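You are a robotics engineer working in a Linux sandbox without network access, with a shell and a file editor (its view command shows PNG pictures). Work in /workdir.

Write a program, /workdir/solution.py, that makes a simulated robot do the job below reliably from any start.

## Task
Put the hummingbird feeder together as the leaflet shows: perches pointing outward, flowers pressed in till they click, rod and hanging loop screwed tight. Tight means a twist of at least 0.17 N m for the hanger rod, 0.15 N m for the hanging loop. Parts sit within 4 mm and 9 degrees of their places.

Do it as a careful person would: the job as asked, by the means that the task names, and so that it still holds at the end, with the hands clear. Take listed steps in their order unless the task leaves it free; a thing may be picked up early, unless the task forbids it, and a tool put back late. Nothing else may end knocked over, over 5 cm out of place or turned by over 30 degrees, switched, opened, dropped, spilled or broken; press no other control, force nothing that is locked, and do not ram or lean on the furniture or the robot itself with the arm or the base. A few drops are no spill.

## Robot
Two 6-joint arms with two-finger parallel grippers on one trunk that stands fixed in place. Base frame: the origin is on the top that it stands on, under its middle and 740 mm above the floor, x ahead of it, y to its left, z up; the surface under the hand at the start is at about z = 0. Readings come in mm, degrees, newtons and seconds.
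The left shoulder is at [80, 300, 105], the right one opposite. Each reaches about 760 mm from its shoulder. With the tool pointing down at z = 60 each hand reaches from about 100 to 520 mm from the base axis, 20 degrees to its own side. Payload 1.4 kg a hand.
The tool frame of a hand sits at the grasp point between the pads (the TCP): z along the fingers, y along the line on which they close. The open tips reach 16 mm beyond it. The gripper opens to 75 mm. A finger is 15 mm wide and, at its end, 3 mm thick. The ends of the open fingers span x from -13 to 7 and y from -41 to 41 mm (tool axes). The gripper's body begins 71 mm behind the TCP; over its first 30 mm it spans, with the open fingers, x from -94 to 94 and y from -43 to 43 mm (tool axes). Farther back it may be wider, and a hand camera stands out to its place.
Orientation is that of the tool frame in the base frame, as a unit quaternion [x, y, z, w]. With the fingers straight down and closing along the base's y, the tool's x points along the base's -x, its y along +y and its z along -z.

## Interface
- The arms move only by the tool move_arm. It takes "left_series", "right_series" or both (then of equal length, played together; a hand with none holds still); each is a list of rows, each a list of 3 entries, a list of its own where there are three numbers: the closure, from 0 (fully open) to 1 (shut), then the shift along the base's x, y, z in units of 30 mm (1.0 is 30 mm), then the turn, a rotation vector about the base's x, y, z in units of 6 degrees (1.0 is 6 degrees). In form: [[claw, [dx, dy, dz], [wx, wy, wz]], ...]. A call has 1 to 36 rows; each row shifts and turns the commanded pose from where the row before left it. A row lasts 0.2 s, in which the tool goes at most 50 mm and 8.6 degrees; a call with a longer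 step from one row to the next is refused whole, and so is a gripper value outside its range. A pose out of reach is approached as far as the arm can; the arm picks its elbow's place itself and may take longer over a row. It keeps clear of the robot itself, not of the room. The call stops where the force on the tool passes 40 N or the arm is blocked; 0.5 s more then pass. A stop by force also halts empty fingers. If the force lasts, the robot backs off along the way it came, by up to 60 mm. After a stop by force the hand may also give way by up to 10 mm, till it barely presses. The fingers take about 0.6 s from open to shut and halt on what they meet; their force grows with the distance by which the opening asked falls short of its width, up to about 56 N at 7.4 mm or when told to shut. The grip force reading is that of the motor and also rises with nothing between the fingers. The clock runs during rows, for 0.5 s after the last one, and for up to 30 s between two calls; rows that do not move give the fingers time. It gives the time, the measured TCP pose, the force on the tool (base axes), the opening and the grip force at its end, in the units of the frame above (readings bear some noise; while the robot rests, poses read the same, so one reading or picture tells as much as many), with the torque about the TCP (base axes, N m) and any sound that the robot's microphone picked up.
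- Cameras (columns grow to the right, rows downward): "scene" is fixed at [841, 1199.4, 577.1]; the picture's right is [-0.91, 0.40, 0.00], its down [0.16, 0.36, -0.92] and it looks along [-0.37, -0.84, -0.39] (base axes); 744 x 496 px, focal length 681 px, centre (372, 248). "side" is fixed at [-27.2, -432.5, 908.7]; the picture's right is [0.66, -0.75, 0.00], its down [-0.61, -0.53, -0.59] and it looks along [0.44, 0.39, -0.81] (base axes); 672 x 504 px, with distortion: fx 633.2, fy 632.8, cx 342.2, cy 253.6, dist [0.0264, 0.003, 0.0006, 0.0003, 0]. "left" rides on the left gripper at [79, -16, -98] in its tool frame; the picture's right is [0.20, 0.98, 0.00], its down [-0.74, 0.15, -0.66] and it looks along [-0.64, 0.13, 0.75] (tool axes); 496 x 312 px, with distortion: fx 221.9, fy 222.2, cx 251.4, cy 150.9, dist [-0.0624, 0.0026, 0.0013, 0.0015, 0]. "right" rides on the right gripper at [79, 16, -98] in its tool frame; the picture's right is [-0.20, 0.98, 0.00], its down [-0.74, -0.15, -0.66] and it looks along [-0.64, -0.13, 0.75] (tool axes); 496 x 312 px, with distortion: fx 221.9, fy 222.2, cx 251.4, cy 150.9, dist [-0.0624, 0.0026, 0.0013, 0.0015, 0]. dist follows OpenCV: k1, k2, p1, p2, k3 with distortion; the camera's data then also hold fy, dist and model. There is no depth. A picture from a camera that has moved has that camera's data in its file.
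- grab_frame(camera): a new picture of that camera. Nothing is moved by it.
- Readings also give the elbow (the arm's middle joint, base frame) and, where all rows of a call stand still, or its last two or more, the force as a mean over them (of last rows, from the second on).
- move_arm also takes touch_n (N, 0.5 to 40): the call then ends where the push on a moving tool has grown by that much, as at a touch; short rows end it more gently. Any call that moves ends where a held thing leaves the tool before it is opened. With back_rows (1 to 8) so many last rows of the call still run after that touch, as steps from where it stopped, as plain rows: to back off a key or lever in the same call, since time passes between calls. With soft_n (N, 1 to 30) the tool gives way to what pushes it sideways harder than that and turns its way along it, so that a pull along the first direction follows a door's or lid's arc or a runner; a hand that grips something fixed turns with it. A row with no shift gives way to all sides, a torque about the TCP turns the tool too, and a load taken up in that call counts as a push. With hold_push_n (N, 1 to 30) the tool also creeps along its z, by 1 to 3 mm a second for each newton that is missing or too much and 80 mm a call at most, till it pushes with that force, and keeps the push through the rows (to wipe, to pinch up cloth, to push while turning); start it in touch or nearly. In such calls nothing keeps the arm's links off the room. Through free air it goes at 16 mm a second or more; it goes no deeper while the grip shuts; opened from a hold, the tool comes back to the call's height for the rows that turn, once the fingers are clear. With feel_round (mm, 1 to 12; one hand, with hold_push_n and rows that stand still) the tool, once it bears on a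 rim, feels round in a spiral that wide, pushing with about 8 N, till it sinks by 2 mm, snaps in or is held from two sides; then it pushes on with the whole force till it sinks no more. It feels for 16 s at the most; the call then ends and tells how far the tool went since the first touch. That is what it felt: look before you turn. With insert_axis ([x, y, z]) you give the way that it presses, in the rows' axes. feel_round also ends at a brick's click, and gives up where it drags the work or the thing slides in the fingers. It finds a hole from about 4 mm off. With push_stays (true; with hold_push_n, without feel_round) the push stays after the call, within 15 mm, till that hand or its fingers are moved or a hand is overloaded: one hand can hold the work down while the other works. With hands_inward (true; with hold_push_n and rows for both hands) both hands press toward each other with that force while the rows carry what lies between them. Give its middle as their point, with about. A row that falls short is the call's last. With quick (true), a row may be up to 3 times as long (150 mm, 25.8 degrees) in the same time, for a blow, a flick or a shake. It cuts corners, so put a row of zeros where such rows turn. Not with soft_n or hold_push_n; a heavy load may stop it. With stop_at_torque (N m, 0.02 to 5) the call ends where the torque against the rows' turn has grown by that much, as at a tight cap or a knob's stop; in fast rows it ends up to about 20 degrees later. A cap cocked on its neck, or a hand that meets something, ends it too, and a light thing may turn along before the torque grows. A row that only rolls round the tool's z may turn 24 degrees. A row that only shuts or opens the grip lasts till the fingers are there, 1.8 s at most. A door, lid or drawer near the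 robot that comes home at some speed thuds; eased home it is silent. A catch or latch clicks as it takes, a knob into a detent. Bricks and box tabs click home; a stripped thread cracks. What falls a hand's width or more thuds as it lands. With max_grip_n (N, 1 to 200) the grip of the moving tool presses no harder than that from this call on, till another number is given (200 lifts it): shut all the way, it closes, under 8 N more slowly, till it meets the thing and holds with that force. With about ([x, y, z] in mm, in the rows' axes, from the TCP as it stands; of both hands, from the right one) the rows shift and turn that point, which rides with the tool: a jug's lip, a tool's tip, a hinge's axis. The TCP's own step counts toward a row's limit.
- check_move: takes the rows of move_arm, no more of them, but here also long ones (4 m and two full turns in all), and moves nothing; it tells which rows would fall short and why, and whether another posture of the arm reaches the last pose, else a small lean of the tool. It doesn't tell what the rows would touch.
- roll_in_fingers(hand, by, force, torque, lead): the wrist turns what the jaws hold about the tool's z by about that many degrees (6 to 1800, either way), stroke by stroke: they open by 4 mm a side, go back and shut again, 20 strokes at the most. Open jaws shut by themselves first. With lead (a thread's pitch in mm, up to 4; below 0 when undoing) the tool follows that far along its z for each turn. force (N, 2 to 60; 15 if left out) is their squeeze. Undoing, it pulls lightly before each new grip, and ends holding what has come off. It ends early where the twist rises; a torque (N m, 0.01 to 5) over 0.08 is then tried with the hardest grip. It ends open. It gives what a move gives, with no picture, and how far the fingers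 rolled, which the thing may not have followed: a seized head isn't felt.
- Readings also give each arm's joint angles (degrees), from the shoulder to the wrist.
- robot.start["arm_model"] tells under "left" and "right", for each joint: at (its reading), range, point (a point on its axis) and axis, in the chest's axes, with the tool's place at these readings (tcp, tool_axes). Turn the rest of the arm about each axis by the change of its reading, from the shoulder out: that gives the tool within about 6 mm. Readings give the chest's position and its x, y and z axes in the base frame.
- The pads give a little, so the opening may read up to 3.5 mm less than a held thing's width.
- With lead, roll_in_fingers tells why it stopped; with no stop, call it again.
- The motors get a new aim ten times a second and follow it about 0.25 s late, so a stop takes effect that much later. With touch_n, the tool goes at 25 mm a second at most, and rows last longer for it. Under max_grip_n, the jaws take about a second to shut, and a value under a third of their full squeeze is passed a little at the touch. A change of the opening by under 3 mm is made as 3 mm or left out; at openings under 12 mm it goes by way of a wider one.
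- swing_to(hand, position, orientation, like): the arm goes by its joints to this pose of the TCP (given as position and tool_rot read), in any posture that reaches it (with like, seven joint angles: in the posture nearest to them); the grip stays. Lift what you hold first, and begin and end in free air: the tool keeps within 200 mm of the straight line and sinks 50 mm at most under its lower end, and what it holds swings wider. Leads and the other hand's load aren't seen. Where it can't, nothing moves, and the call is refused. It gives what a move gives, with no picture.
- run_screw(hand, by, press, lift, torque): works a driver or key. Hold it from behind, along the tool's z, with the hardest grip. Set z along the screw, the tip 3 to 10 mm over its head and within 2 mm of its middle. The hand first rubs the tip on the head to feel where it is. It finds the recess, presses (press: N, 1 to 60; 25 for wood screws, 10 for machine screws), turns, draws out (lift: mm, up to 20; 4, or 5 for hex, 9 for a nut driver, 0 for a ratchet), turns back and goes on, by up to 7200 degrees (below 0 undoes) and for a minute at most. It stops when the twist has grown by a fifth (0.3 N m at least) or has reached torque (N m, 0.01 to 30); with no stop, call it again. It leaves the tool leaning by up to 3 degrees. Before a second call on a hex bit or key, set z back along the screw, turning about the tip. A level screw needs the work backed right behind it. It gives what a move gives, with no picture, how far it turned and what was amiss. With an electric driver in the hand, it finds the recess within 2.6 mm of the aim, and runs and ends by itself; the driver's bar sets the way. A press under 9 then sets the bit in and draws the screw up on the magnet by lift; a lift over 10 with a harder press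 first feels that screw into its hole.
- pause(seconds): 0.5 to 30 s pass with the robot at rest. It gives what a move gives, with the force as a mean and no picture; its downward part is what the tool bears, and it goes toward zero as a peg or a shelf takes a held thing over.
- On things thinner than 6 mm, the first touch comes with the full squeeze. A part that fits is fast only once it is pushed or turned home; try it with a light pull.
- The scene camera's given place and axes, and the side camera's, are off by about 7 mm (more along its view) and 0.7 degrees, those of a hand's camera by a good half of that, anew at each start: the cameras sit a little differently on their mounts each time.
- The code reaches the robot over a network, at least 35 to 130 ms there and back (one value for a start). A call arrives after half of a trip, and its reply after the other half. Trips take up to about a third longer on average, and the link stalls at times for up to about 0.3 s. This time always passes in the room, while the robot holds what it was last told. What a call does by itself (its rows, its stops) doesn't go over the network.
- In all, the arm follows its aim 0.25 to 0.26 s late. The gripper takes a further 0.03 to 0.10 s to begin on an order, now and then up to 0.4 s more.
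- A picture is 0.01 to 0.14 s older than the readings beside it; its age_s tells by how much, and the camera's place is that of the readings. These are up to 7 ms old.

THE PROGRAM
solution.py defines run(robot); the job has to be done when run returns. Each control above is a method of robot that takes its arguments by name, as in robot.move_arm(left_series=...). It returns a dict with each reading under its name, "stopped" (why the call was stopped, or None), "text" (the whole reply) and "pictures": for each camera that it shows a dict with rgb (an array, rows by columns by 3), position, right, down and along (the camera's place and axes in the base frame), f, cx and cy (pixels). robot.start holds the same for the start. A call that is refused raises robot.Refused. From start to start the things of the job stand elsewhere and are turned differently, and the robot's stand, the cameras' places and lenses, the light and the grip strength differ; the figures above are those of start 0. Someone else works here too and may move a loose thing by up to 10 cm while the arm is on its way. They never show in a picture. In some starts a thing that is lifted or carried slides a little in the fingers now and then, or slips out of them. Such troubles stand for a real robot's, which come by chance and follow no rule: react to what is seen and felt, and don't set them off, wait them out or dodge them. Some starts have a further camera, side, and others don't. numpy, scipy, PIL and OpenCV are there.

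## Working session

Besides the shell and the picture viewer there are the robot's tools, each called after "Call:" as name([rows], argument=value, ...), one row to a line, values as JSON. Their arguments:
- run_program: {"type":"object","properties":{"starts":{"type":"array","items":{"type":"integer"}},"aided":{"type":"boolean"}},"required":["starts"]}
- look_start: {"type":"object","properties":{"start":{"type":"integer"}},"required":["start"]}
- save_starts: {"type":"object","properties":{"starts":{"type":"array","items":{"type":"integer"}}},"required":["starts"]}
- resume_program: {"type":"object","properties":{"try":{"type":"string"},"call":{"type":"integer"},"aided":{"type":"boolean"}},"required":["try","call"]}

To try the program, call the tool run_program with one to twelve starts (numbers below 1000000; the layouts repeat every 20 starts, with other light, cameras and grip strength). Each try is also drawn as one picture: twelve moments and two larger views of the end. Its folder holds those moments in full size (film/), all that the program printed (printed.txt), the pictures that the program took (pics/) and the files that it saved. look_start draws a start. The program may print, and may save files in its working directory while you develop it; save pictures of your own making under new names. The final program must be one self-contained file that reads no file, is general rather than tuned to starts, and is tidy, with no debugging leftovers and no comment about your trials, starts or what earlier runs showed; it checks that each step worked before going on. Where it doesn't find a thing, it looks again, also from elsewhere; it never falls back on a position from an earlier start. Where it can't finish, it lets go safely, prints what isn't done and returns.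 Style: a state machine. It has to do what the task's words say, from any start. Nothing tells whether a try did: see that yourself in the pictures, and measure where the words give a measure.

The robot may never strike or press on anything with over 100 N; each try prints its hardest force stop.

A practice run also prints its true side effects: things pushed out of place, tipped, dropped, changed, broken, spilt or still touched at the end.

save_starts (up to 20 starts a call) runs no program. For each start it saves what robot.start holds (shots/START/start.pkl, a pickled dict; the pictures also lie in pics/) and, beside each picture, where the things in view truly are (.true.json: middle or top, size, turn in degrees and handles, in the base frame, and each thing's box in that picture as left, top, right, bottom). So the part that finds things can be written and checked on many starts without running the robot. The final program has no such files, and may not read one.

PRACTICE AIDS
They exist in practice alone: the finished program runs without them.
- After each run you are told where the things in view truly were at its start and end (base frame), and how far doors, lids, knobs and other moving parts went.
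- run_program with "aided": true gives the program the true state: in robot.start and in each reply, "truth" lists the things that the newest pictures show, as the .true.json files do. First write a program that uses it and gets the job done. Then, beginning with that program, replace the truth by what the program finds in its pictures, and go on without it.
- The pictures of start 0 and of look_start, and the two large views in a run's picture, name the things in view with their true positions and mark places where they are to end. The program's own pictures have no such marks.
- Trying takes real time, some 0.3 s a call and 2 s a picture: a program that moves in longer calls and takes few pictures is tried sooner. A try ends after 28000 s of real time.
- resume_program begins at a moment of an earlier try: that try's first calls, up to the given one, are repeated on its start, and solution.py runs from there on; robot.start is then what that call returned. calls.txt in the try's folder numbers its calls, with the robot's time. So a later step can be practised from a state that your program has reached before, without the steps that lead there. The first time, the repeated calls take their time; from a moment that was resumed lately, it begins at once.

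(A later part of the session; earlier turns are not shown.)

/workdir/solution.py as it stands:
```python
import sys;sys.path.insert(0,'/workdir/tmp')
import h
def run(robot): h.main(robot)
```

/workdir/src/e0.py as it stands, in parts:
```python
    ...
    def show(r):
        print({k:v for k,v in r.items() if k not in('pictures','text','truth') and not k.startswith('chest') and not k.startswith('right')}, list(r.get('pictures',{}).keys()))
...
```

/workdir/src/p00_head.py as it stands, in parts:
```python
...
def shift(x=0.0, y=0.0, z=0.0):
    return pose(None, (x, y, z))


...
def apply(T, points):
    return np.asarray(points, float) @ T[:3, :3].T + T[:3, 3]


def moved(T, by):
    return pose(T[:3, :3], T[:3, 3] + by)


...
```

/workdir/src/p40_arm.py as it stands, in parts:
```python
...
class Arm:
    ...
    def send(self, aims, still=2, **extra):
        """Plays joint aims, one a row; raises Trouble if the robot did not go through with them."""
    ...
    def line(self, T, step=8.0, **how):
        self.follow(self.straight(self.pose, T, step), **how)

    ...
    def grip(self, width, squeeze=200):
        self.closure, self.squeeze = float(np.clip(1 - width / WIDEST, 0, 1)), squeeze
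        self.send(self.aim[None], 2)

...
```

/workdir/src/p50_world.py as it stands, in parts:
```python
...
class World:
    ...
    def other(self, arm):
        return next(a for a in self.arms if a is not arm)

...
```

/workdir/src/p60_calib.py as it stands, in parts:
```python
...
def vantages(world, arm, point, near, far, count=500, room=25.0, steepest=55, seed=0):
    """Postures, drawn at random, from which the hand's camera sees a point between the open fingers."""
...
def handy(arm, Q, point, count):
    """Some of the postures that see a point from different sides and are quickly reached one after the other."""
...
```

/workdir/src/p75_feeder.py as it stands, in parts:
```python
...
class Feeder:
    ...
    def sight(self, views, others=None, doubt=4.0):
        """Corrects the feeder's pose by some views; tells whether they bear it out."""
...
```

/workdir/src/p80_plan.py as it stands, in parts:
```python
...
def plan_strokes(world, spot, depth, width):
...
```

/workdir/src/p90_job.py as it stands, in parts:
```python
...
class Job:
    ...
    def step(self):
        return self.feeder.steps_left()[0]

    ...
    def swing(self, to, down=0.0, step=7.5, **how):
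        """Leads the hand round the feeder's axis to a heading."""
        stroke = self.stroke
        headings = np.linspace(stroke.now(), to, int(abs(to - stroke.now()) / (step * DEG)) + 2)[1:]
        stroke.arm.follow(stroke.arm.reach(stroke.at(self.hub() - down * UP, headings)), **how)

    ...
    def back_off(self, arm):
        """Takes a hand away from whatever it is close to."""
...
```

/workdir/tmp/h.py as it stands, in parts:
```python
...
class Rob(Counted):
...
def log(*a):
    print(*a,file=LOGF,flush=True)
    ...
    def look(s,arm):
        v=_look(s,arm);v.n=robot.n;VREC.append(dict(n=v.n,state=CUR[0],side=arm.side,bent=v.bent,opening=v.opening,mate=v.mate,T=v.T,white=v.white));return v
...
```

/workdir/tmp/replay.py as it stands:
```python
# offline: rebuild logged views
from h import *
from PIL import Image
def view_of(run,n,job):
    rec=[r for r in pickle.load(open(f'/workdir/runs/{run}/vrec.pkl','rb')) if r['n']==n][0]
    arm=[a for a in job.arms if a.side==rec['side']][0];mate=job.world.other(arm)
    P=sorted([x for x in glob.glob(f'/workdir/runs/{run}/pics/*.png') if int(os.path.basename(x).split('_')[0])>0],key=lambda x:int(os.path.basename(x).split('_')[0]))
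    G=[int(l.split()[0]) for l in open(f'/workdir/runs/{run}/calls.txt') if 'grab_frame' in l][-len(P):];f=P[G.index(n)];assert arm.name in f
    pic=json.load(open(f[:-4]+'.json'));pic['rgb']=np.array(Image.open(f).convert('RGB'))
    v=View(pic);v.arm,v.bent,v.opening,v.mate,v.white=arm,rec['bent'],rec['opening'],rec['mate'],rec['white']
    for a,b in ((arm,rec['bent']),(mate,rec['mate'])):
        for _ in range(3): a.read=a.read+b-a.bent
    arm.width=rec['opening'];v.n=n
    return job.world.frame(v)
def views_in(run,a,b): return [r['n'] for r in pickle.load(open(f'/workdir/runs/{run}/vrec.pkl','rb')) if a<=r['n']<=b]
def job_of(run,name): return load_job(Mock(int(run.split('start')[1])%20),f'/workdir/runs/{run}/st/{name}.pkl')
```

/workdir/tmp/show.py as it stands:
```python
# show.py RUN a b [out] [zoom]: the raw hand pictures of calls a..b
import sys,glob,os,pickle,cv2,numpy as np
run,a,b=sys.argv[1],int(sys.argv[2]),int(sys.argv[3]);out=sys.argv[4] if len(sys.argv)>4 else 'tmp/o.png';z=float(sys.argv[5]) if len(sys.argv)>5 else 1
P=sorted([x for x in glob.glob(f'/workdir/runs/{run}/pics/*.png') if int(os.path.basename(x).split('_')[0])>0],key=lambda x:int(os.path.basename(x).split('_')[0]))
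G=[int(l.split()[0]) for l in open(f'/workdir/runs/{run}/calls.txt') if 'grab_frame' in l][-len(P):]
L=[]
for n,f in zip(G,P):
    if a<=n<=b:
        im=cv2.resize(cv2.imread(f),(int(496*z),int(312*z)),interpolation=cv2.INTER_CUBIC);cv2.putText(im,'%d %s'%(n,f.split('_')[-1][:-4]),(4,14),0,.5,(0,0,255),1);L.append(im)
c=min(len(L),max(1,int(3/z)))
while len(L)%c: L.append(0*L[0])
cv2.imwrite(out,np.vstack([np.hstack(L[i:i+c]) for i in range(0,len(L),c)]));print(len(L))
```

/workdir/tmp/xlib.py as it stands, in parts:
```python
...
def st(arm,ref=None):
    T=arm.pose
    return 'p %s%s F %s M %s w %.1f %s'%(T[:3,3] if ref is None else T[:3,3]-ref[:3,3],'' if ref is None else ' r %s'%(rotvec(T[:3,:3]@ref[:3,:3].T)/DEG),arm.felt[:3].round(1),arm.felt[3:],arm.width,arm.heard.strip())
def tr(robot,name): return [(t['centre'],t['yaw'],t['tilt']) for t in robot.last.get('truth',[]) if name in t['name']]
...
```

View /workdir/tmp/o.png

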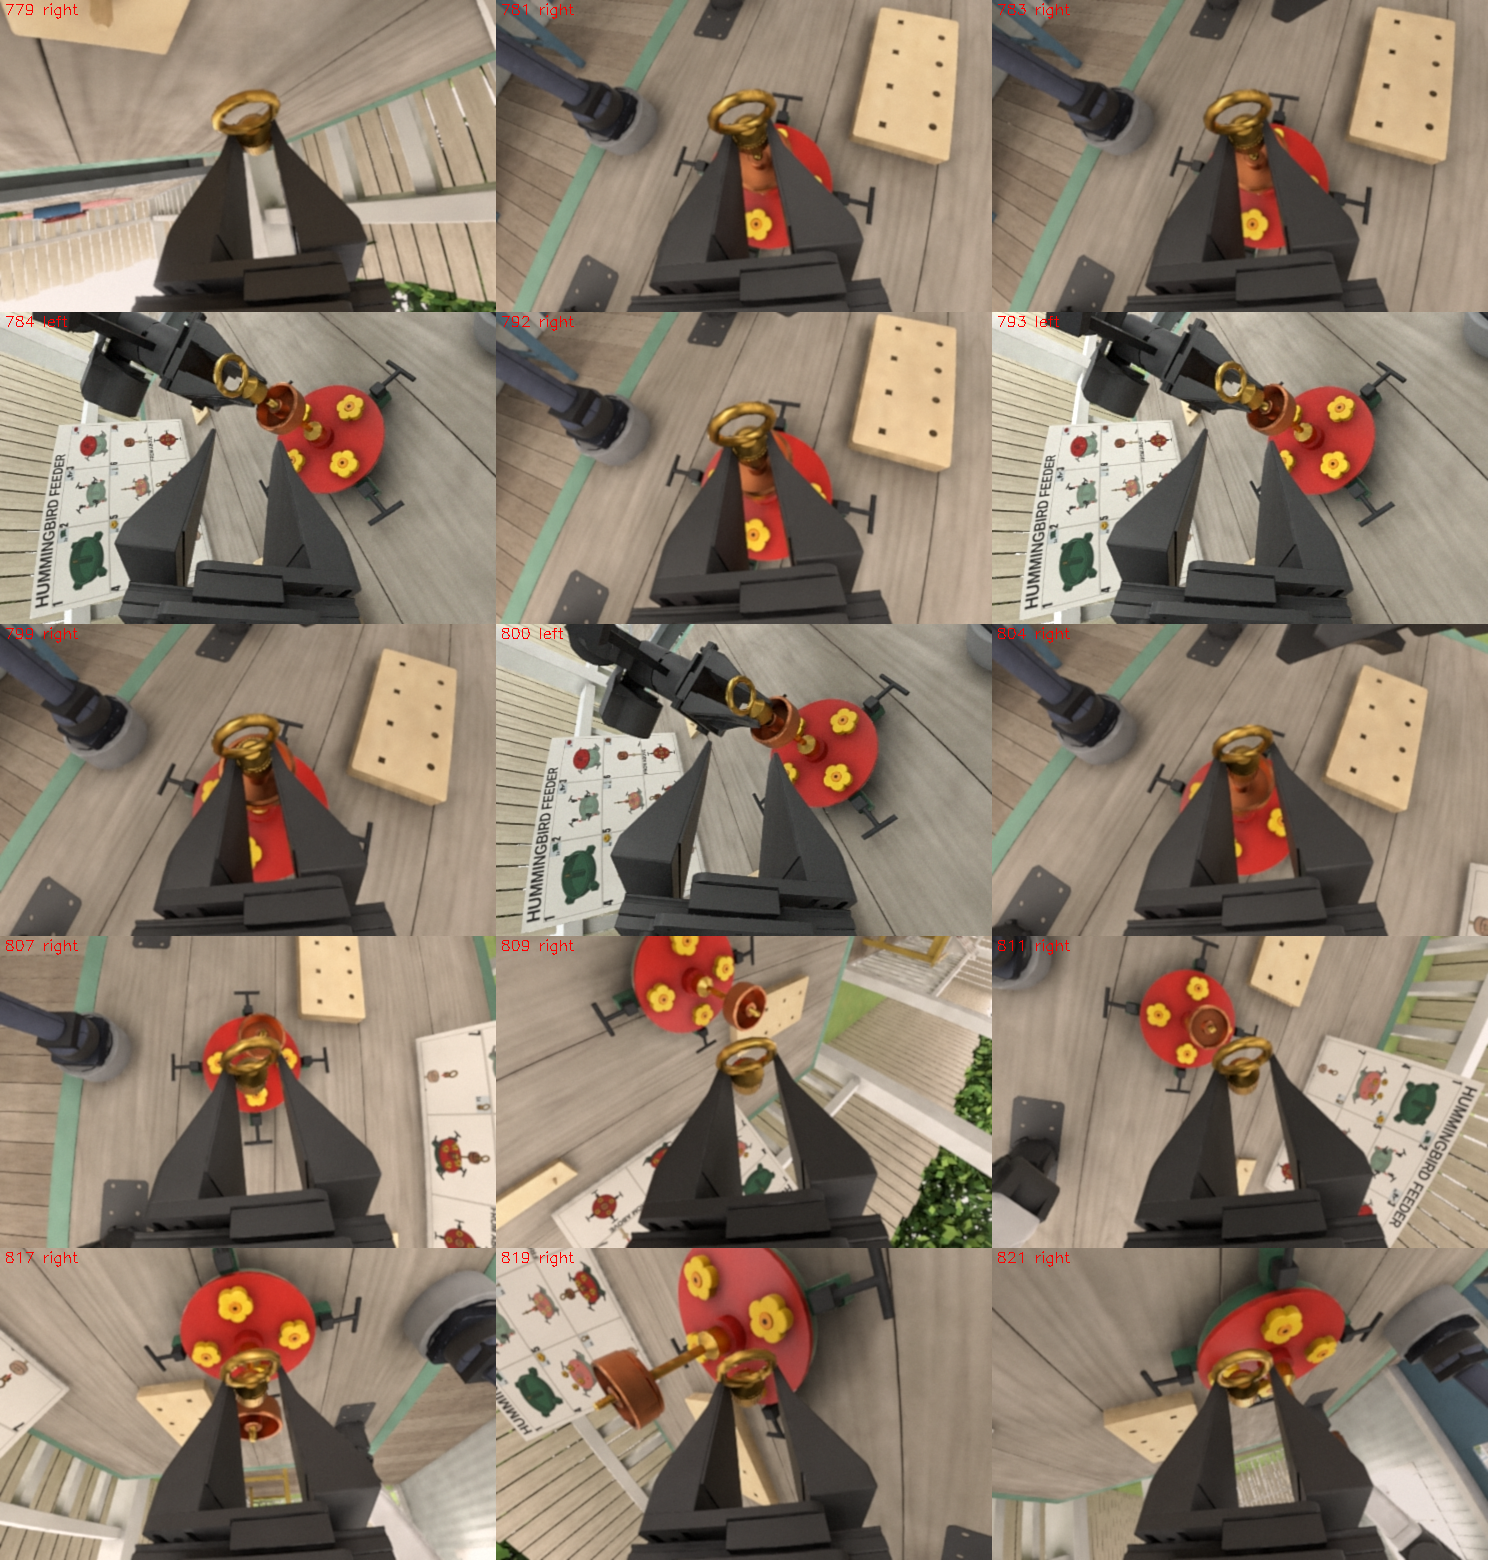

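```bash
cd /workdir
cat tmp/x_flower.py | head -30; cat > tmp/x_blow.py <<'E'
from h import *
def script(job,robot):
    arm=job.stroke.arm;W=job.world;mate=W.other(arm);st_=job.stroke
    start=min(st_.start(None),st_.first-6*DEG)
    job.swing(start+6*DEG,still=0);job.swing(start)
    print(st(arm),tr(robot,'rod'))
    top=apply(job.feeder.T,(0,0,150))
    Q=vantages(W,mate,top,170,260,6000,30,85,1);print(len(Q))
    for q in handy(mate,Q,top,3): W.go(mate,q);W.look(mate)
    for w in (34,30,27,24):
        arm.grip(w,200);print(w,st(arm),arm.reply[arm.name+'_grasp_force']);W.look(mate)
    arm.grip(0,200);print(0,st(arm),arm.reply[arm.name+'_grasp_force']);W.look(mate)
    arm.grip(40);arm.grip(0,200);print(0,st(arm),arm.reply[arm.name+'_grasp_force']);W.look(mate)
E
printf "import sys;sys.path.insert(0,'/workdir/tmp')\nimport h,x_blow\ndef run(robot): h.main(robot,resume=('044_start5',507,'tighten'),script=x_blow.script)\n" > solution.py
cd tmp; cat > t4.py <<'E'
from replay import *
for run in ['044_start%d'%s for s in (0,1,4,5)]+['042_start2']:
    for f in sorted(glob.glob(f'/workdir/runs/{run}/st/*_tighten.pkl'),key=lambda f:int(os.path.basename(f).split('_')[0])):
        nm=os.path.basename(f)[:-4];job=job_of(run,nm);s=job.stroke;print(run,nm,job.step.kind.name,round(job.turned,2),'lean',round(np.arctan2(-s.tool[0,2],-s.tool[2,2])/DEG),'span',round((s.first-s.last)/DEG))
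E
python t4.py; grep -h "^check_part" -A4 ../runs/044_start[0147]/log.txt | grep truth | awk '{print $2,$3,$4,$5,$6,"|",$8,$9,$10,$11}' | head -50
```

```text
from h import *
import h
def tz(job,robot,thing):
    job.world.look(job.move.arm);return [(t['centre'],t['tilt']) for t in robot.truth if 'flower' in t['name'] and norm(thing.centre-t['centre'])<15]
def script(job,robot):
    arm=job.move.arm;thing=arm.load;h.CUR[0]='push_home';step=job.step
    arm.line(moved(arm.pose,-job.height(arm)*UP),2.5,free=False);arm.press(3)
    for f in (8,14,20): arm.press(f,4)
    arm.stir(3,0);arm.stir(6,0)
    log(tz(job,robot,thing),arm.heard.split())
    carrier=job.feeder.parts(step.carrier)[0];job.feeder.attach(thing,carrier.place@job.seat)
    job.let_go(arm,30,step.rise);log(tz(job,robot,thing))
    arm.grip(0,10);tip=np.array([1.2,0,14.]);top=apply(thing.T,(0,0,21.7))
    T=moved(arm.pose,top-apply(arm.pose,tip))
    arm.hover(T,tip,4,0.8);arm.nod(tip,top[2]-3)
    for f in (5,10,15,20,25,30,34,37):
        try: arm.press(f,4)
        except Trouble as e: log(e)
        log(f,(apply(arm.pose,tip)-top).round(1),tz(job,robot,thing),arm.heard.split())
        if 'snap' in arm.heard: break
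    arm.press(0);arm.line(moved(arm.pose,30*UP));log(tz(job,robot,thing))
044_start0 555_tighten rod 0.63 lean 17 span 95
044_start0 676_tighten rod 5.94 lean 17 span 95
044_start0 815_tighten loop 2.19 lean -30 span 130
044_start1 476_tighten rod 2.09 lean 17 span 80
044_start1 511_tighten rod 2.8 lean 17 span 75
044_start1 601_tighten rod 5.86 lean 17 span 75
044_start1 617_tighten rod 5.86 lean -50 span 170
044_start1 758_tighten loop 2.18 lean -40 span 130
044_start4 730_tighten rod 6.04 lean 17 span 70
044_start5 507_tighten rod 1.02 lean -50 span 170
044_start5 536_tighten rod 1.02 lean -50 span 170
044_start5 592_tighten rod 2.72 lean 17 span 80
044_start5 683_tighten rod 6.01 lean 17 span 80
044_start5 921_tighten loop 2.09 lean -50 span 125
042_start2 638_tighten flower 3.6 lean 17 span 75
042_start2 719_tighten flower 6.01 lean 17 span 70
042_start2 839_tighten flower 2.23 lean -50 span 135
[297.0, -140.0, 24.0] -55.0 3 | [ 296.4 -140.4 24.2]
[320.0, 0.0, 24.0] 36.0 2 | [319.5 0.6 25.6] 
[157.0, -117.0, 24.0] -144.0 3 | [ 154.9 -119.4 25.1]
[180.0, 23.0, 24.0] 126.0 3 | [179.6 24.8 24.1] 
[238.0, -58.0, 44.0] -54.0 0 | [237.3 -58.9 44.6] 
[209.0, -17.0, 40.0] -153.0 0 | [208.3 -17.2 40.1] 
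[198.0, -88.0, 40.0] -82.0 0 | [197.9 -88.9 40. ]
[278.0, -29.0, 40.0] -169.0 0 | [278.4 -28.9 40.1] 
[268.0, -99.0, 41.0] -25.0 0 | [267.3 -99.4 39.9] 
[239.0, -58.0, 113.0] -68.0 0 | [238.1 -58.8 113.6] 
[236.0, -54.0, 139.0] -174.0 0 | [235.1 -54.3 138.7] 
[236.0, -54.0, 177.0] 107.0 0 | [235.9 -54.8 177.9] 
[263.0, -131.0, 24.0] -84.0 2 | [ 262.5 -130.9 24.3]
[352.0, -20.0, 24.0] 7.0 3 | [351.4 -19.3 24.9] 
[152.0, -43.0, 24.0] -174.0 3 | [150.8 -41.1 24.1] 
[240.0, 68.0, 24.0] 97.0 3 | [239.4 69.6 24.1] 
[252.0, -32.0, 44.0] -84.0 0 | [251.5 -30.9 43.9] 
[248.0, 18.0, 41.0] 67.0 0 | [246.2 18.6 40.9] 
[302.0, -26.0, 40.0] 119.0 0 | [301.5 -25.9 40.2] 
[257.0, -82.0, 40.0] -154.0 0 | [256.7 -80.7 40.4] 
[202.0, -36.0, 40.0] 13.0 0 | [201.3 -36.1 40.2] 
[252.0, -32.0, 113.0] -57.0 0 | [250.9 -31.4 113.1] 
[253.0, -35.0, 139.0] 168.0 0 | [250.8 -34.5 138.7] 
[252.0, -34.0, 177.0] 127.0 0 | [252.3 -32.1 178.3] 
[150.0, -35.0, 24.0] -173.0 3 | [148.2 -34.7 26.3] 
[237.0, 77.0, 24.0] 97.0 3 | [235.4 78.6 25.7] 
[262.0, -122.0, 24.0] -83.0 3 | [ 262.8 -121.8 24.6]
[249.0, -22.0, 44.0] 97.0 0 | [247.2 -22.1 44.3] 
[242.0, 27.0, 40.0] 65.0 0 | [242. 27.1 41.1] 
[255.0, -72.0, 40.0] 168.0 0 | [254.5 -71.9 40.2] 
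[199.0, -29.0, 40.0] -50.0 0 | [198.1 -29.1 40.7] 
[249.0, -22.0, 113.0] -59.0 0 | [248.2 -22.5 114.2] 
[249.0, -20.0, 139.0] 16.0 0 | [248.3 -19.6 139.8] 
[312.0, -50.0, 24.0] -49.0 3 | [311.4 -49.3 24.6] 
[171.0, -43.0, 24.0] -137.0 3 | [168.7 -43.7 24. ]
[318.0, 93.0, 24.0] 42.0 3 | [318. 93.4 25.7] 
```

Call:
resume_program(try="044_start5", call=507, aided=true)

```text
start 5: the program ran to its end; ended at 1090 s after 21 calls; force stops 0; side effects: hb rod is still touched; picture: runs/045_start5/film.png
truly, at the start (base frame, mm): feeder basin middle [413.0, 41.0, 34.0], turned -87.0 degrees; feeder cover middle [196.0, -75.0, 10.0], turned 156.0 degrees; bird perch middle [173.0, 216.0, 6.0], turned -86.0 degrees; bird perch middle [487.0, 278.0, 6.0], turned 153.0 degrees; bird perch middle [255.0, 100.0, 6.0], turned 28.0 degrees; bird perch middle [304.0, 228.0, 15.0], turned 17.0 degrees; ant moat middle [429.0, -136.0, 10.0], turned -144.0 degrees; feeding flower middle [231.0, 169.0, 11.0], turned 93.0 degrees; feeding flower middle [434.0, 438.0, 11.0], turned 146.0 degrees; feeding flower middle [278.0, 337.0, 11.0], turned 141.0 degrees; feeding flower middle [275.0, 401.0, 11.0], turned 22.0 degrees; hanger rod middle [470.0, -210.0, 66.0], turned -90.0 degrees; hanging loop middle [402.0, -362.0, 8.0], turned 140.0 degrees; leaflet middle [668.0, 95.0, 133.0], turned -95.0 degrees
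truly, at the end (base frame, mm): feeder basin middle [338.0, 19.0, 34.0], turned -102.0 degrees; feeder cover middle [337.0, 18.0, 44.0], turned 167.0 degrees; bird perch middle [317.0, -79.0, 24.0], turned -102.0 degrees; bird perch middle [240.0, 40.0, 24.0], turned 168.0 degrees; bird perch middle [436.0, -2.0, 24.0], turned -12.0 degrees; bird perch middle [358.0, 117.0, 24.0], turned 78.0 degrees; ant moat middle [429.0, -136.0, 10.0], turned -144.0 degrees; feeding flower middle [326.0, -30.0, 40.0], turned 89.0 degrees; feeding flower middle [386.0, 7.0, 40.0], turned 115.0 degrees; feeding flower middle [289.0, 30.0, 40.0], turned 130.0 degrees; feeding flower middle [349.0, 67.0, 40.0], turned 17.0 degrees; hanger rod middle [338.0, 19.0, 112.0], turned -51.0 degrees; hanging loop middle [402.0, -362.0, 8.0], turned 140.0 degrees; leaflet middle [668.0, 95.0, 133.0], turned -95.0 degrees
p [343.18  12.25  71.64] F [ 3.1  1.3 -0.1] M [-0.02 -0.03 -0.01] w 40.3  [([338.0, 19.0, 112.0], -51.0, 0)]
164
34 p [343.59  13.07  72.16] F [ 3.2  1.  -0. ] M [-0.05 -0.04  0.04] w 34.0  0.0
30 p [342.99  12.37  71.51] F [3.  1.2 0.3] M [-0.02 -0.02  0.03] w 30.0  0.0
27 p [342.69  12.38  71.72] F [ 2.2  1.1 -0.2] M [-0.03 -0.05  0.01] w 27.1  0.0
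24 p [342.5   12.96  71.79] F [ 2.4  1.  -0.2] M [-0.01  0.01 -0.04] w 24.4  1.4
0 p [342.6   12.76  71.8 ] F [ 2.3  1.1 -0.1] M [-0.09  0.1   0.  ] w 23.4  49.7
0 p [342.7   12.68  71.91] F [2.2 1.3 0.1] M [-0.09  0.07  0.02] w 23.4  55.6
```

```bash
cd /workdir && python tmp/show.py 045_start5 0 519 tmp/o.png 1.5; cat > tmp/x_blow.py <<'E'
from h import *
def script(job,robot):
    arm=job.stroke.arm;W=job.world;mate=W.other(arm);st_=job.stroke
    start=min(st_.start(None),st_.first-6*DEG)
    job.swing(start+6*DEG,still=0);job.swing(start)
    print(st(arm),tr(robot,'rod'))
    for k in range(6):
        arm.grip(0,200);print(0,st(arm),arm.reply[arm.name+'_grasp_force'])
        arm.grip(40)
        arm.line(moved(st_.at(job.hub(),start)[0],np.random.normal(0,1.5,3)))
E
```

```text
6
```

View /workdir/tmp/o.png

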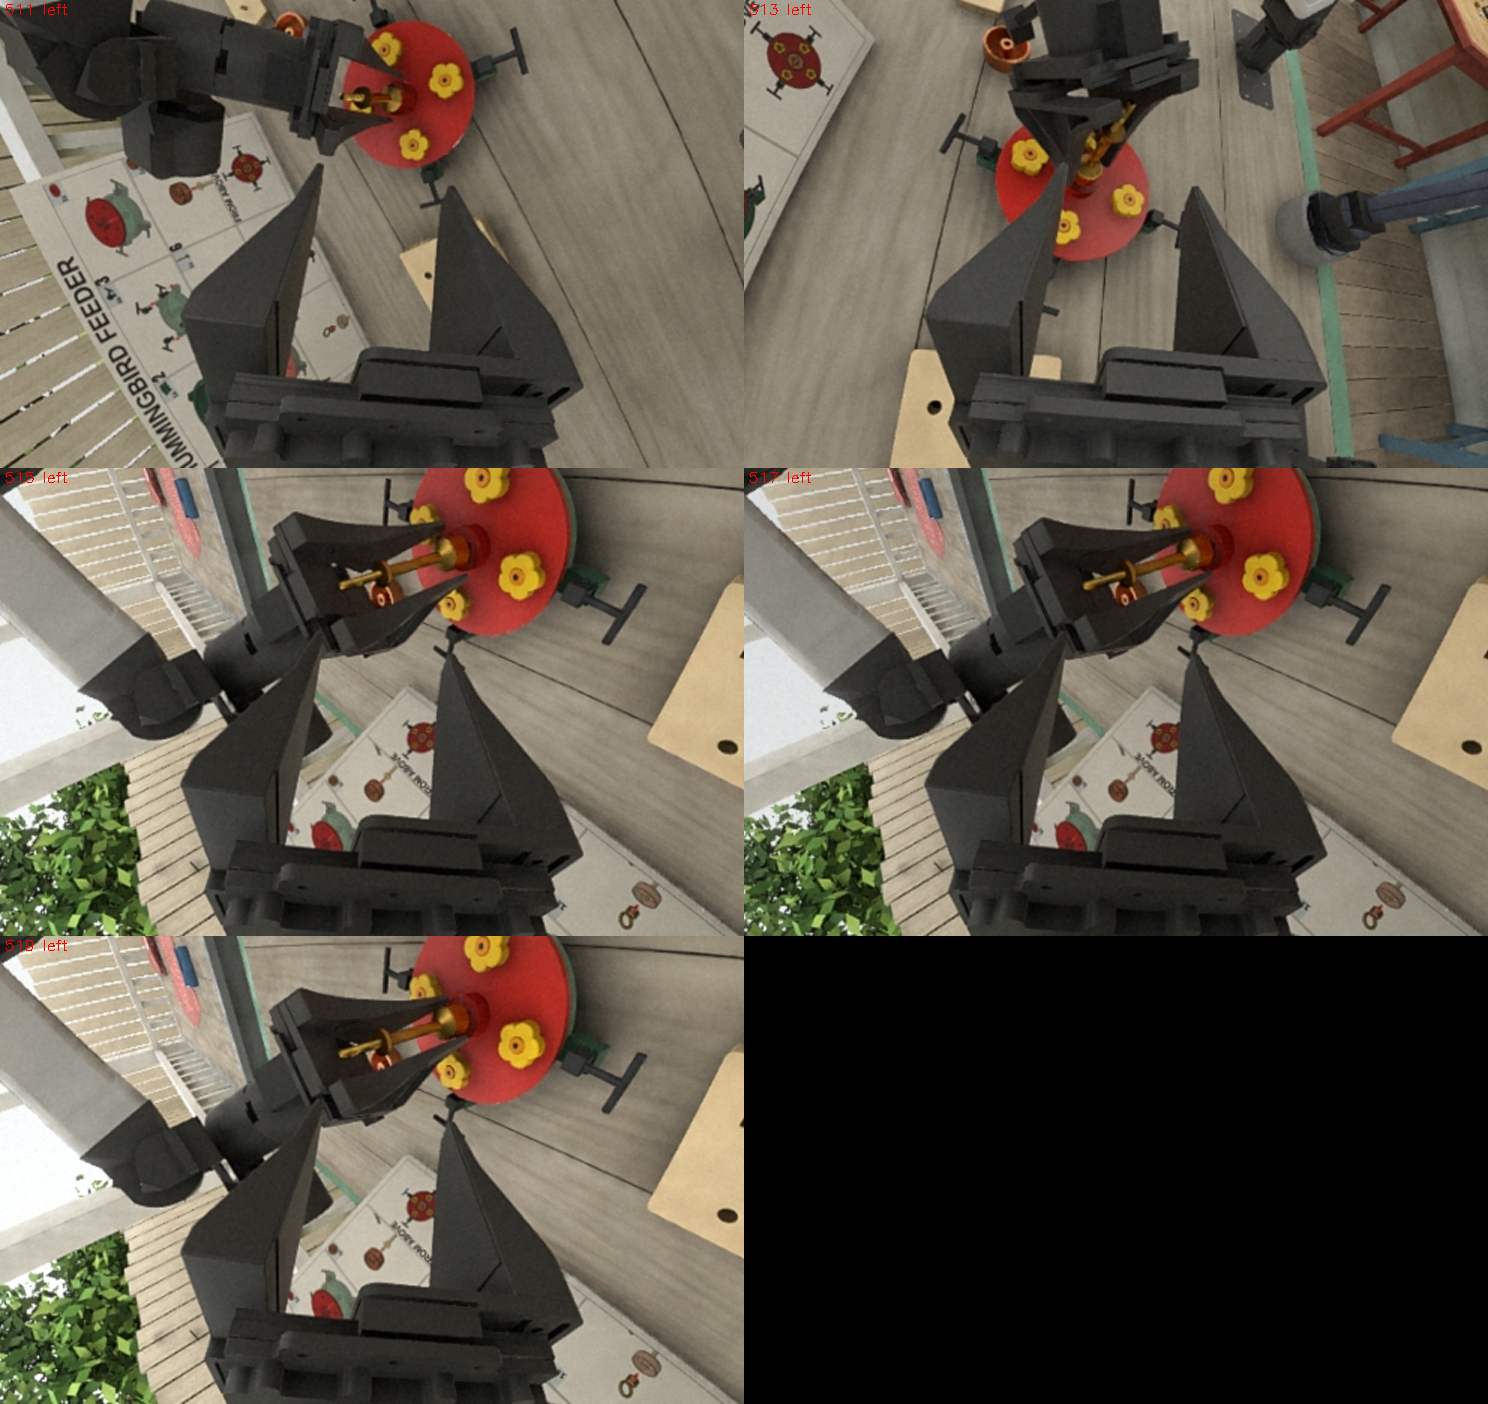

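Call:
resume_program(try="044_start5", call=507, aided=true)

```text
start 5: the program ran to its end; ended at 1070 s after 7 calls; force stops 1, the hardest at 334 N; side effects: hb perch0 on the floor; hb perch3 on the floor; picture: runs/046_start5/film.png
truly, at the start (base frame, mm): feeder basin middle [413.0, 41.0, 34.0], turned -87.0 degrees; feeder cover middle [196.0, -75.0, 10.0], turned 156.0 degrees; bird perch middle [173.0, 216.0, 6.0], turned -86.0 degrees; bird perch middle [487.0, 278.0, 6.0], turned 153.0 degrees; bird perch middle [255.0, 100.0, 6.0], turned 28.0 degrees; bird perch middle [304.0, 228.0, 15.0], turned 17.0 degrees; ant moat middle [429.0, -136.0, 10.0], turned -144.0 degrees; feeding flower middle [231.0, 169.0, 11.0], turned 93.0 degrees; feeding flower middle [434.0, 438.0, 11.0], turned 146.0 degrees; feeding flower middle [278.0, 337.0, 11.0], turned 141.0 degrees; feeding flower middle [275.0, 401.0, 11.0], turned 22.0 degrees; hanger rod middle [470.0, -210.0, 66.0], turned -90.0 degrees; hanging loop middle [402.0, -362.0, 8.0], turned 140.0 degrees; leaflet middle [668.0, 95.0, 133.0], turned -95.0 degrees
truly, at the end (base frame, mm): feeder basin middle [223.0, 129.0, 70.0], turned 155.0 degrees; feeder cover middle [215.0, 120.0, 62.0], turned -85.0 degrees; bird perch middle [-517.0, 339.0, -350.0], turned -28.0 degrees; bird perch middle [121.0, 131.0, 20.0], turned -40.0 degrees; bird perch middle [274.0, 232.0, 73.0], turned -164.0 degrees; bird perch middle [-807.0, 360.0, 672.0], turned -103.0 degrees; ant moat middle [429.0, -136.0, 10.0], turned -144.0 degrees; feeding flower middle [176.0, 143.0, 84.0], turned -33.0 degrees; feeding flower middle [214.0, 155.0, 26.0], turned -47.0 degrees;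 feeding flower middle [220.0, 90.0, 102.0], turned -55.0 degrees; feeding flower middle [258.0, 102.0, 43.0], turned 47.0 degrees; hanger rod middle [178.0, 79.0, 30.0], turned 132.0 degrees; hanging loop middle [402.0, -362.0, 8.0], turned 140.0 degrees; leaflet middle [668.0, 95.0, 133.0], turned -95.0 degrees
p [343.09  12.03  70.06] F [ 3.4  1.4 -0.1] M [-0.02 -0.03 -0.01] w 40.3  [([337.0, 18.0, 112.0], -52.0, 0)]
0 p [342.88  11.55  69.89] F [ 2.7  1.3 -0. ] M [-0.18  0.15  0.04] w 23.4  54.9
0 p [343.23  10.88  69.45] F [-3.2 -0.6 -0.1] M [-0.03  0.03  0.  ] w 23.4  55.3
script(job,robot) if script else job.run()
         ~~~~~~^^^^^^^^^^^
  File "/workdir/tmp/x_blow.py", line 9, in script
    arm.grip(40)
    ~~~~~~~~^^^^
  File "/workdir/tmp/h.py", line 62, in w
    r=g(s,*a,**k);after(s,r,*a,**k);return r
  File "/workdir/src/p40_arm.py", line 205, in grip
    self.send(self.aim[None], 2)
    ~~~~~~~~~^^^^^^^^^^^^^^^^^^^
  File "/workdir/src/p40_arm.py", line 117, in send
    raise Trouble(f"the {self.name} arm was stopped: {reply['stopped'] or short[0]}")
dev.Trouble: the right arm was stopped: stopped in row 1 (right hand): the force on the tool passed its limit at 334 N (the readings are from after the stop); the commanded pose is now the measured one
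```

```bash
cd /workdir && cat > tmp/x_blow.py <<'E'
from h import *
def series(job,robot,lean,sq,dz,n,sd=1.5):
    W=job.world;arm=job.stroke.arm;job.back_off(arm)
    S=[s for s in plan_strokes(W,job.hub(),9,40) if s.arm is arm and round(np.arctan2(-s.tool[0,2],-s.tool[2,2])/DEG)==lean]
    s=job.stroke=S[-1];hd=s.first-6*DEG
    W.go(arm,s.at(job.hub(),hd)[0]@shift(z=-35));job.feeder.sight([W.look(arm)]);arm.line(s.at(job.hub(),hd)[0],5)
    print('series',lean,sq,dz);rnd=np.random.default_rng(1)
    for k in range(n):
        T=s.at(job.hub()+dz*UP,hd)[0];arm.line(moved(T,rnd.normal(0,sd,3)));d=(arm.pose-T)[:3,3].round(1);log('  try',k,d)
        try:
            arm.grip(0,sq);w=arm.width;arm.send(arm.aim[None],5);log('   ',st(arm));arm.grip(40)
        except Trouble as e: print('BLOW',k,d,str(e)[:130]);raise SystemExit
    print('ok')
def script(job,robot):
    try:
        series(job,robot,17,200,0,25)
        series(job,robot,-50,200,4,12)
        series(job,robot,-50,40,0,12)
        series(job,robot,-50,200,0,12)
    except SystemExit: pass
E
```

```text
(no output)
```

Call:
resume_program(try="044_start5", call=507, aided=true)

```text
start 5: the program ran to its end; ended at 1486 s after 262 calls; force stops 0; side effects: none; picture: runs/047_start5/film.png
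truly, at the start (base frame, mm): feeder basin middle [413.0, 41.0, 34.0], turned -87.0 degrees; feeder cover middle [196.0, -75.0, 10.0], turned 156.0 degrees; bird perch middle [173.0, 216.0, 6.0], turned -86.0 degrees; bird perch middle [487.0, 278.0, 6.0], turned 153.0 degrees; bird perch middle [255.0, 100.0, 6.0], turned 28.0 degrees; bird perch middle [304.0, 228.0, 15.0], turned 17.0 degrees; ant moat middle [429.0, -136.0, 10.0], turned -144.0 degrees; feeding flower middle [231.0, 169.0, 11.0], turned 93.0 degrees; feeding flower middle [434.0, 438.0, 11.0], turned 146.0 degrees; feeding flower middle [278.0, 337.0, 11.0], turned 141.0 degrees; feeding flower middle [275.0, 401.0, 11.0], turned 22.0 degrees; hanger rod middle [470.0, -210.0, 66.0], turned -90.0 degrees; hanging loop middle [402.0, -362.0, 8.0], turned 140.0 degrees; leaflet middle [668.0, 95.0, 133.0], turned -95.0 degrees
truly, at the end (base frame, mm): feeder basin middle [338.0, 18.0, 34.0], turned -103.0 degrees; feeder cover middle [338.0, 18.0, 44.0], turned 167.0 degrees; bird perch middle [315.0, -80.0, 24.0], turned -103.0 degrees; bird perch middle [240.0, 41.0, 24.0], turned 167.0 degrees; bird perch middle [435.0, -5.0, 24.0], turned -13.0 degrees; bird perch middle [360.0, 116.0, 24.0], turned 77.0 degrees; ant moat middle [429.0, -136.0, 10.0], turned -144.0 degrees; feeding flower middle [327.0, -30.0, 40.0], turned 90.0 degrees; feeding flower middle [387.0, 7.0, 40.0], turned 116.0 degrees; feeding flower middle [289.0, 30.0, 40.0], turned 130.0 degrees; feeding flower middle [349.0, 67.0, 40.0], turned 17.0 degrees; hanger rod middle [338.0, 18.0, 112.0], turned -61.0 degrees; hanging loop middle [402.0, -362.0, 8.0], turned 140.0 degrees; leaflet middle [668.0, 95.0,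 133.0], turned -95.0 degrees
series 17 200 0
ok
series -50 200 4
ok
series -50 40 0
ok
series -50 200 0
ok
```

```bash
cd /workdir && grep -A4 "  try" runs/047_start5/log.txt | grep "try\| p \[" | paste - - | cut -c1-130 | awk 'NR>20'; cat runs/046_start5/log.txt | cut -c1-150; cat runs/046_start5/calls.txt | tail -8
```

```text
  try 20 [ 0.7 -0.1 -0.2]	    p [339.3   18.06  73.6 ] F [3.2 0.4 1.9] M [-0.05  0.07 -0.02] w 22.8 
  try 21 [-0.2  0.7  1.8]	    p [337.71  18.15  75.58] F [2.4 1.2 0.1] M [-0.04  0.11 -0.02] w 22.8 
  try 22 [ 0.1  0.9 -2.8]	    p [337.58  18.16  71.05] F [-2.4 -2.1  1.5] M [ 0.06 -0.13 -0.01] w 22.8 
  try 23 [0.1 1.5 3.4]	    p [337.73  18.38  77.47] F [ 0.  -0.3  0.2] M [ 0.18  0.11 -0.02] w 22.8 
  try 24 [0.1 1.  2.5]	    p [337.91  18.34  76.18] F [2.8 1.4 0. ] M [ 0.01  0.04 -0.02] w 22.8 
  try 0 [ 0.  -0.5  1.3]	    p [342.02  12.17  74.65] F [-3.  -2.1 -0.1] M [ 0.06 -0.08  0.01] w 23.1 
  try 1 [-2.6  0.6 -1.8]	    p [340.6   13.81  71.15] F [3.4 1.1 1.3] M [-0.06  0.06 -0.01] w 23.1 
  try 2 [-2.5 -0.7  0.3]	    p [341.36  13.05  73.42] F [-1.6  0.1  0.6] M [ 0.02 -0.05 -0.01] w 23.1 
  try 3 [-0.3 -0.1  0.9]	    p [341.98  12.53  74.23] F [-2.7 -0.1  0. ] M [-0.07  0.06  0.02] w 23.1 
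  try 4 [-1.7 -0.7 -4.4]	    p [341.29  12.27  68.41] F [ 1.7  0.9 -0. ] M [ 0.04 -0.01 -0.02] w 32.7 
  try 5 [-0.1 -0.3  1.3]	    p [341.54  11.7   74.12] F [-4.4 -0.2 -0.1] M [-0.02  0.   -0.02] w 23.1 
  try 6 [-1.8 -1.3 -2.1]	    p [341.63  12.24  70.69] F [4.4 2.4 0.4] M [-0.07  0.18  0.02] w 23.4 
  try 7 [-0.3  1.1  4.1]	    p [341.    12.95  77.11] F [-1.5 -1.4  0. ] M [-0.06  0.14 -0.03] w 23.1 
  try 8 [-4.  -3.6  1.4]	    p [341.49  11.45  74.35] F [4.2 3.8 0.1] M [-0.16  0.22  0.03] w 23.4 
  try 9 [-1.  -0.1  2.5]	    p [341.05  12.41  75.76] F [-2.6 -1.5 -0.1] M [ 0.05  0.08 -0.01] w 23.1 
  try 10 [ 3.7 -2.2 -0.4]	    p [344.61   8.7   72.81] F [-4.5 -1.   0. ] M [ 0.01 -0.05 -0.01] w 23.1 
  try 11 [6.9 1.4 2.2]	    p [344.41  10.57  75.35] F [-3.2 -3.1 -0.2] M [ 0.07 -0.02  0.04] w 23.1 
  try 0 [1.  0.1 1.8]	    p [343.02  11.47  71.09] F [-0.4 -1.5  1.3] M [ 0.   -0.02  0.06] w 23.4 
  try 1 [-1.5  0.8  1.2]	    p [341.13  13.21  70.95] F [ 1.9  0.5 -0. ] M [ 0.04  0.08 -0.01] w 23.4 
  try 2 [-0.9  0.9  0.8]	    p [342.29  12.2   71.5 ] F [-2.4 -0.8  0.8] M [ 0.06 -0.04  0.01] w 23.4 
  try 3 [0.8 0.6 1.4]	    p [342.44  11.57  71.3 ] F [-4.2 -0.7  0.2] M [-0.05 -0.15  0.02] w 23.4 
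  try 4 [-1.7 -1.1 -1. ]	    p [342.51  11.62  69.61] F [ 2.9  2.4 -0.2] M [-0.07  0.12  0.04] w 23.4 
  try 5 [-0.2 -0.2  0.2]	    p [342.34  11.27  69.94] F [-3.5 -0.5  0. ] M [-0.03  0.    0.03] w 23.4 
  try 6 [-2.8 -1.5  0.4]	    p [341.88  11.6   69.94] F [ 2.8  1.7 -0. ] M [-0.04  0.15  0.  ] w 23.4 
  try 7 [0.3 1.4 2.3]	    p [341.47  12.08  72.09] F [-2.3 -2.3 -0.3] M [0.13 0.02 0.03] w 23.1 
  try 8 [-3.4 -2.7  0.7]	    p [341.69  10.84  70.3 ] F [ 1.6  2.4 -0. ] M [-0.1   0.21  0.03] w 23.4 
  try 9 [-0.7  0.5  0.9]	    p [341.36  11.58  70.41] F [-3.3 -2.2 -0.2] M [0.08 0.   0.06] w 23.1 
  try 10 [ 4.  -1.8 -0.1]	    p [344.62   8.39  69.48] F [-3.5 -0.6 -0. ] M [-0.01  0.01  0.02] w 23.1 
  try 11 [4.4 1.4 2.5]	    p [343.85  11.24  72.24] F [ 0.4 -1.8 -0. ] M [ 0.02 -0.03  0.01] w 23.1 
  try 0 [1.8 0.7 0.5]	    p [343.02  11.16  70.1 ] F [-2.4 -2.6  0.3] M [0.08 0.02 0.05] w 23.1 
  try 1 [-0.8  1.6  0.6]	    p [341.34  13.09  70.47] F [ 2.9  0.3 -0.2] M [ 0.04  0.04 -0.01] w 23.1 
  try 2 [-0.4  0.7 -0.2]	    p [341.71  12.08  69.71] F [ 0.6  1.4 -0.2] M [-0.14  0.05 -0.01] w 23.1 
  try 3 [1.4 0.2 0.7]	    p [342.85  11.31  70.68] F [-2.9 -0.5 -0.2] M [-0.11 -0.04  0.04] w 23.1 
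  try 4 [-0.4  0.5 -1.6]	    p [341.63  11.83  68.36] F [4.2 1.1 0. ] M [0.04 0.06 0.04] w 32.3 
  try 5 [ 1.4  0.4 -0.3]	    p [342.78  11.22  69.6 ] F [-2.9 -0.5 -0.2] M [-0.09 -0.06  0.01] w 23.1 
  try 6 [-0.6  0.   0.1]	    p [342.5   11.72  69.84] F [ 3.6  1.2 -0.1] M [-0.03  0.    0.01] w 23.1 
  try 7 [0.1 1.  1.8]	    p [341.64  11.96  71.59] F [-4.4 -3.4  0. ] M [ 0.28 -0.33 -0.03] w 23.1 
  try 8 [-2.9 -2.3  0.5]	    p [341.88  11.1   70.36] F [ 3.6  2.7 -0. ] M [-0.15  0.11  0.01] w 23.1 
  try 9 [-0.7  0.3  1.6]	    p [341.63  11.65  71.11] F [-3.9 -2.1 -0.1] M [ 0.1  -0.2  -0.05] w 23.1 
  try 10 [ 3.7 -2.1 -1.2]	    p [344.52   8.31  69.26] F [-4.3 -0.8 -0. ] M [ 0.03 -0.04 -0.05] w 23.1 
  try 11 [5.  1.1 3.3]	    p [345.    10.56  73.  ] F [ 1.4 -1.   0.3] M [0.07 0.   0.08] w 23.1 
   swing to 135 at 135 F [-3.2 -2.2 -1.2] Mz 0.03 z 71.0
   swing to 129 at 130 F [ 3.4  1.4 -0.1] Mz -0.01 z 70.1
   grip 0 -> 23.4 g 54.9
   grip 40 -> 40.3 g 0.0
   line err [-0.2 -0.1  1.9] F [-3.2 -1.  -0.5] 
   grip 0 -> 23.4 g 55.3
  heard thud, thud, thud
  STOP stopped in row 1 (right hand): the force on the tool passed its limit at 334 N (the readings are from after the stop); the commanded pose is
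Traceback (most recent call last):
  File "/workdir/tmp/h.py", line 123, in main
    try: script(job,robot) if script else job.run()
         ~~~~~~^^^^^^^^^^^
  File "/workdir/tmp/x_blow.py", line 9, in script
    arm.grip(40)
    ~~~~~~~~^^^^
  File "/workdir/tmp/h.py", line 62, in w
    r=g(s,*a,**k);after(s,r,*a,**k);return r
  File "/workdir/src/p40_arm.py", line 205, in grip
    self.send(self.aim[None], 2)
    ~~~~~~~~~^^^^^^^^^^^^^^^^^^^
  File "/workdir/src/p40_arm.py", line 117, in send
    raise Trouble(f"the {self.name} arm was stopped: {reply['stopped'] or short[0]}")
dev.Trouble: the right arm was stopped: stopped in row 1 (right hand): the force on the tool passed its limit at 334 N (the readings are from after th

end call 514 t 1070 cpu 1 wall 10 mem 118
507 1062.1 s move_arm
508 1062.9 s move_arm
509 1064.1 s move_arm
510 1065.6 s move_arm
511 1067.0 s move_arm
512 1068.2 s move_arm
513 1069.6 s move_arm
514 1070.3 s move_arm
```

```bash
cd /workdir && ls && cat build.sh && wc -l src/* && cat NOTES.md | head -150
```

```text
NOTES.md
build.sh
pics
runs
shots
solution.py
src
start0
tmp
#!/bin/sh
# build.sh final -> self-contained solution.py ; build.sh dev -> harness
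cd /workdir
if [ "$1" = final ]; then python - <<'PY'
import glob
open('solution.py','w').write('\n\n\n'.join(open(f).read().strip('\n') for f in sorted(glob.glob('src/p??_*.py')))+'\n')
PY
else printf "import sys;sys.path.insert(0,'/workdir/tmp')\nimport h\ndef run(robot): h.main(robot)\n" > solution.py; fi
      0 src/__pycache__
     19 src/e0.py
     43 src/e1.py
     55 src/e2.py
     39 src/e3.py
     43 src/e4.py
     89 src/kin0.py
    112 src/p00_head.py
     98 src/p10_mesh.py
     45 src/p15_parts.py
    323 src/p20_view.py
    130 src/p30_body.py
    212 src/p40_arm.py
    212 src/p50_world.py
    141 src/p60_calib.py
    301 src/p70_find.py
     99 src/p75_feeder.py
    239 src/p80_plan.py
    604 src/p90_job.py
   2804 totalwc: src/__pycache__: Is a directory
```

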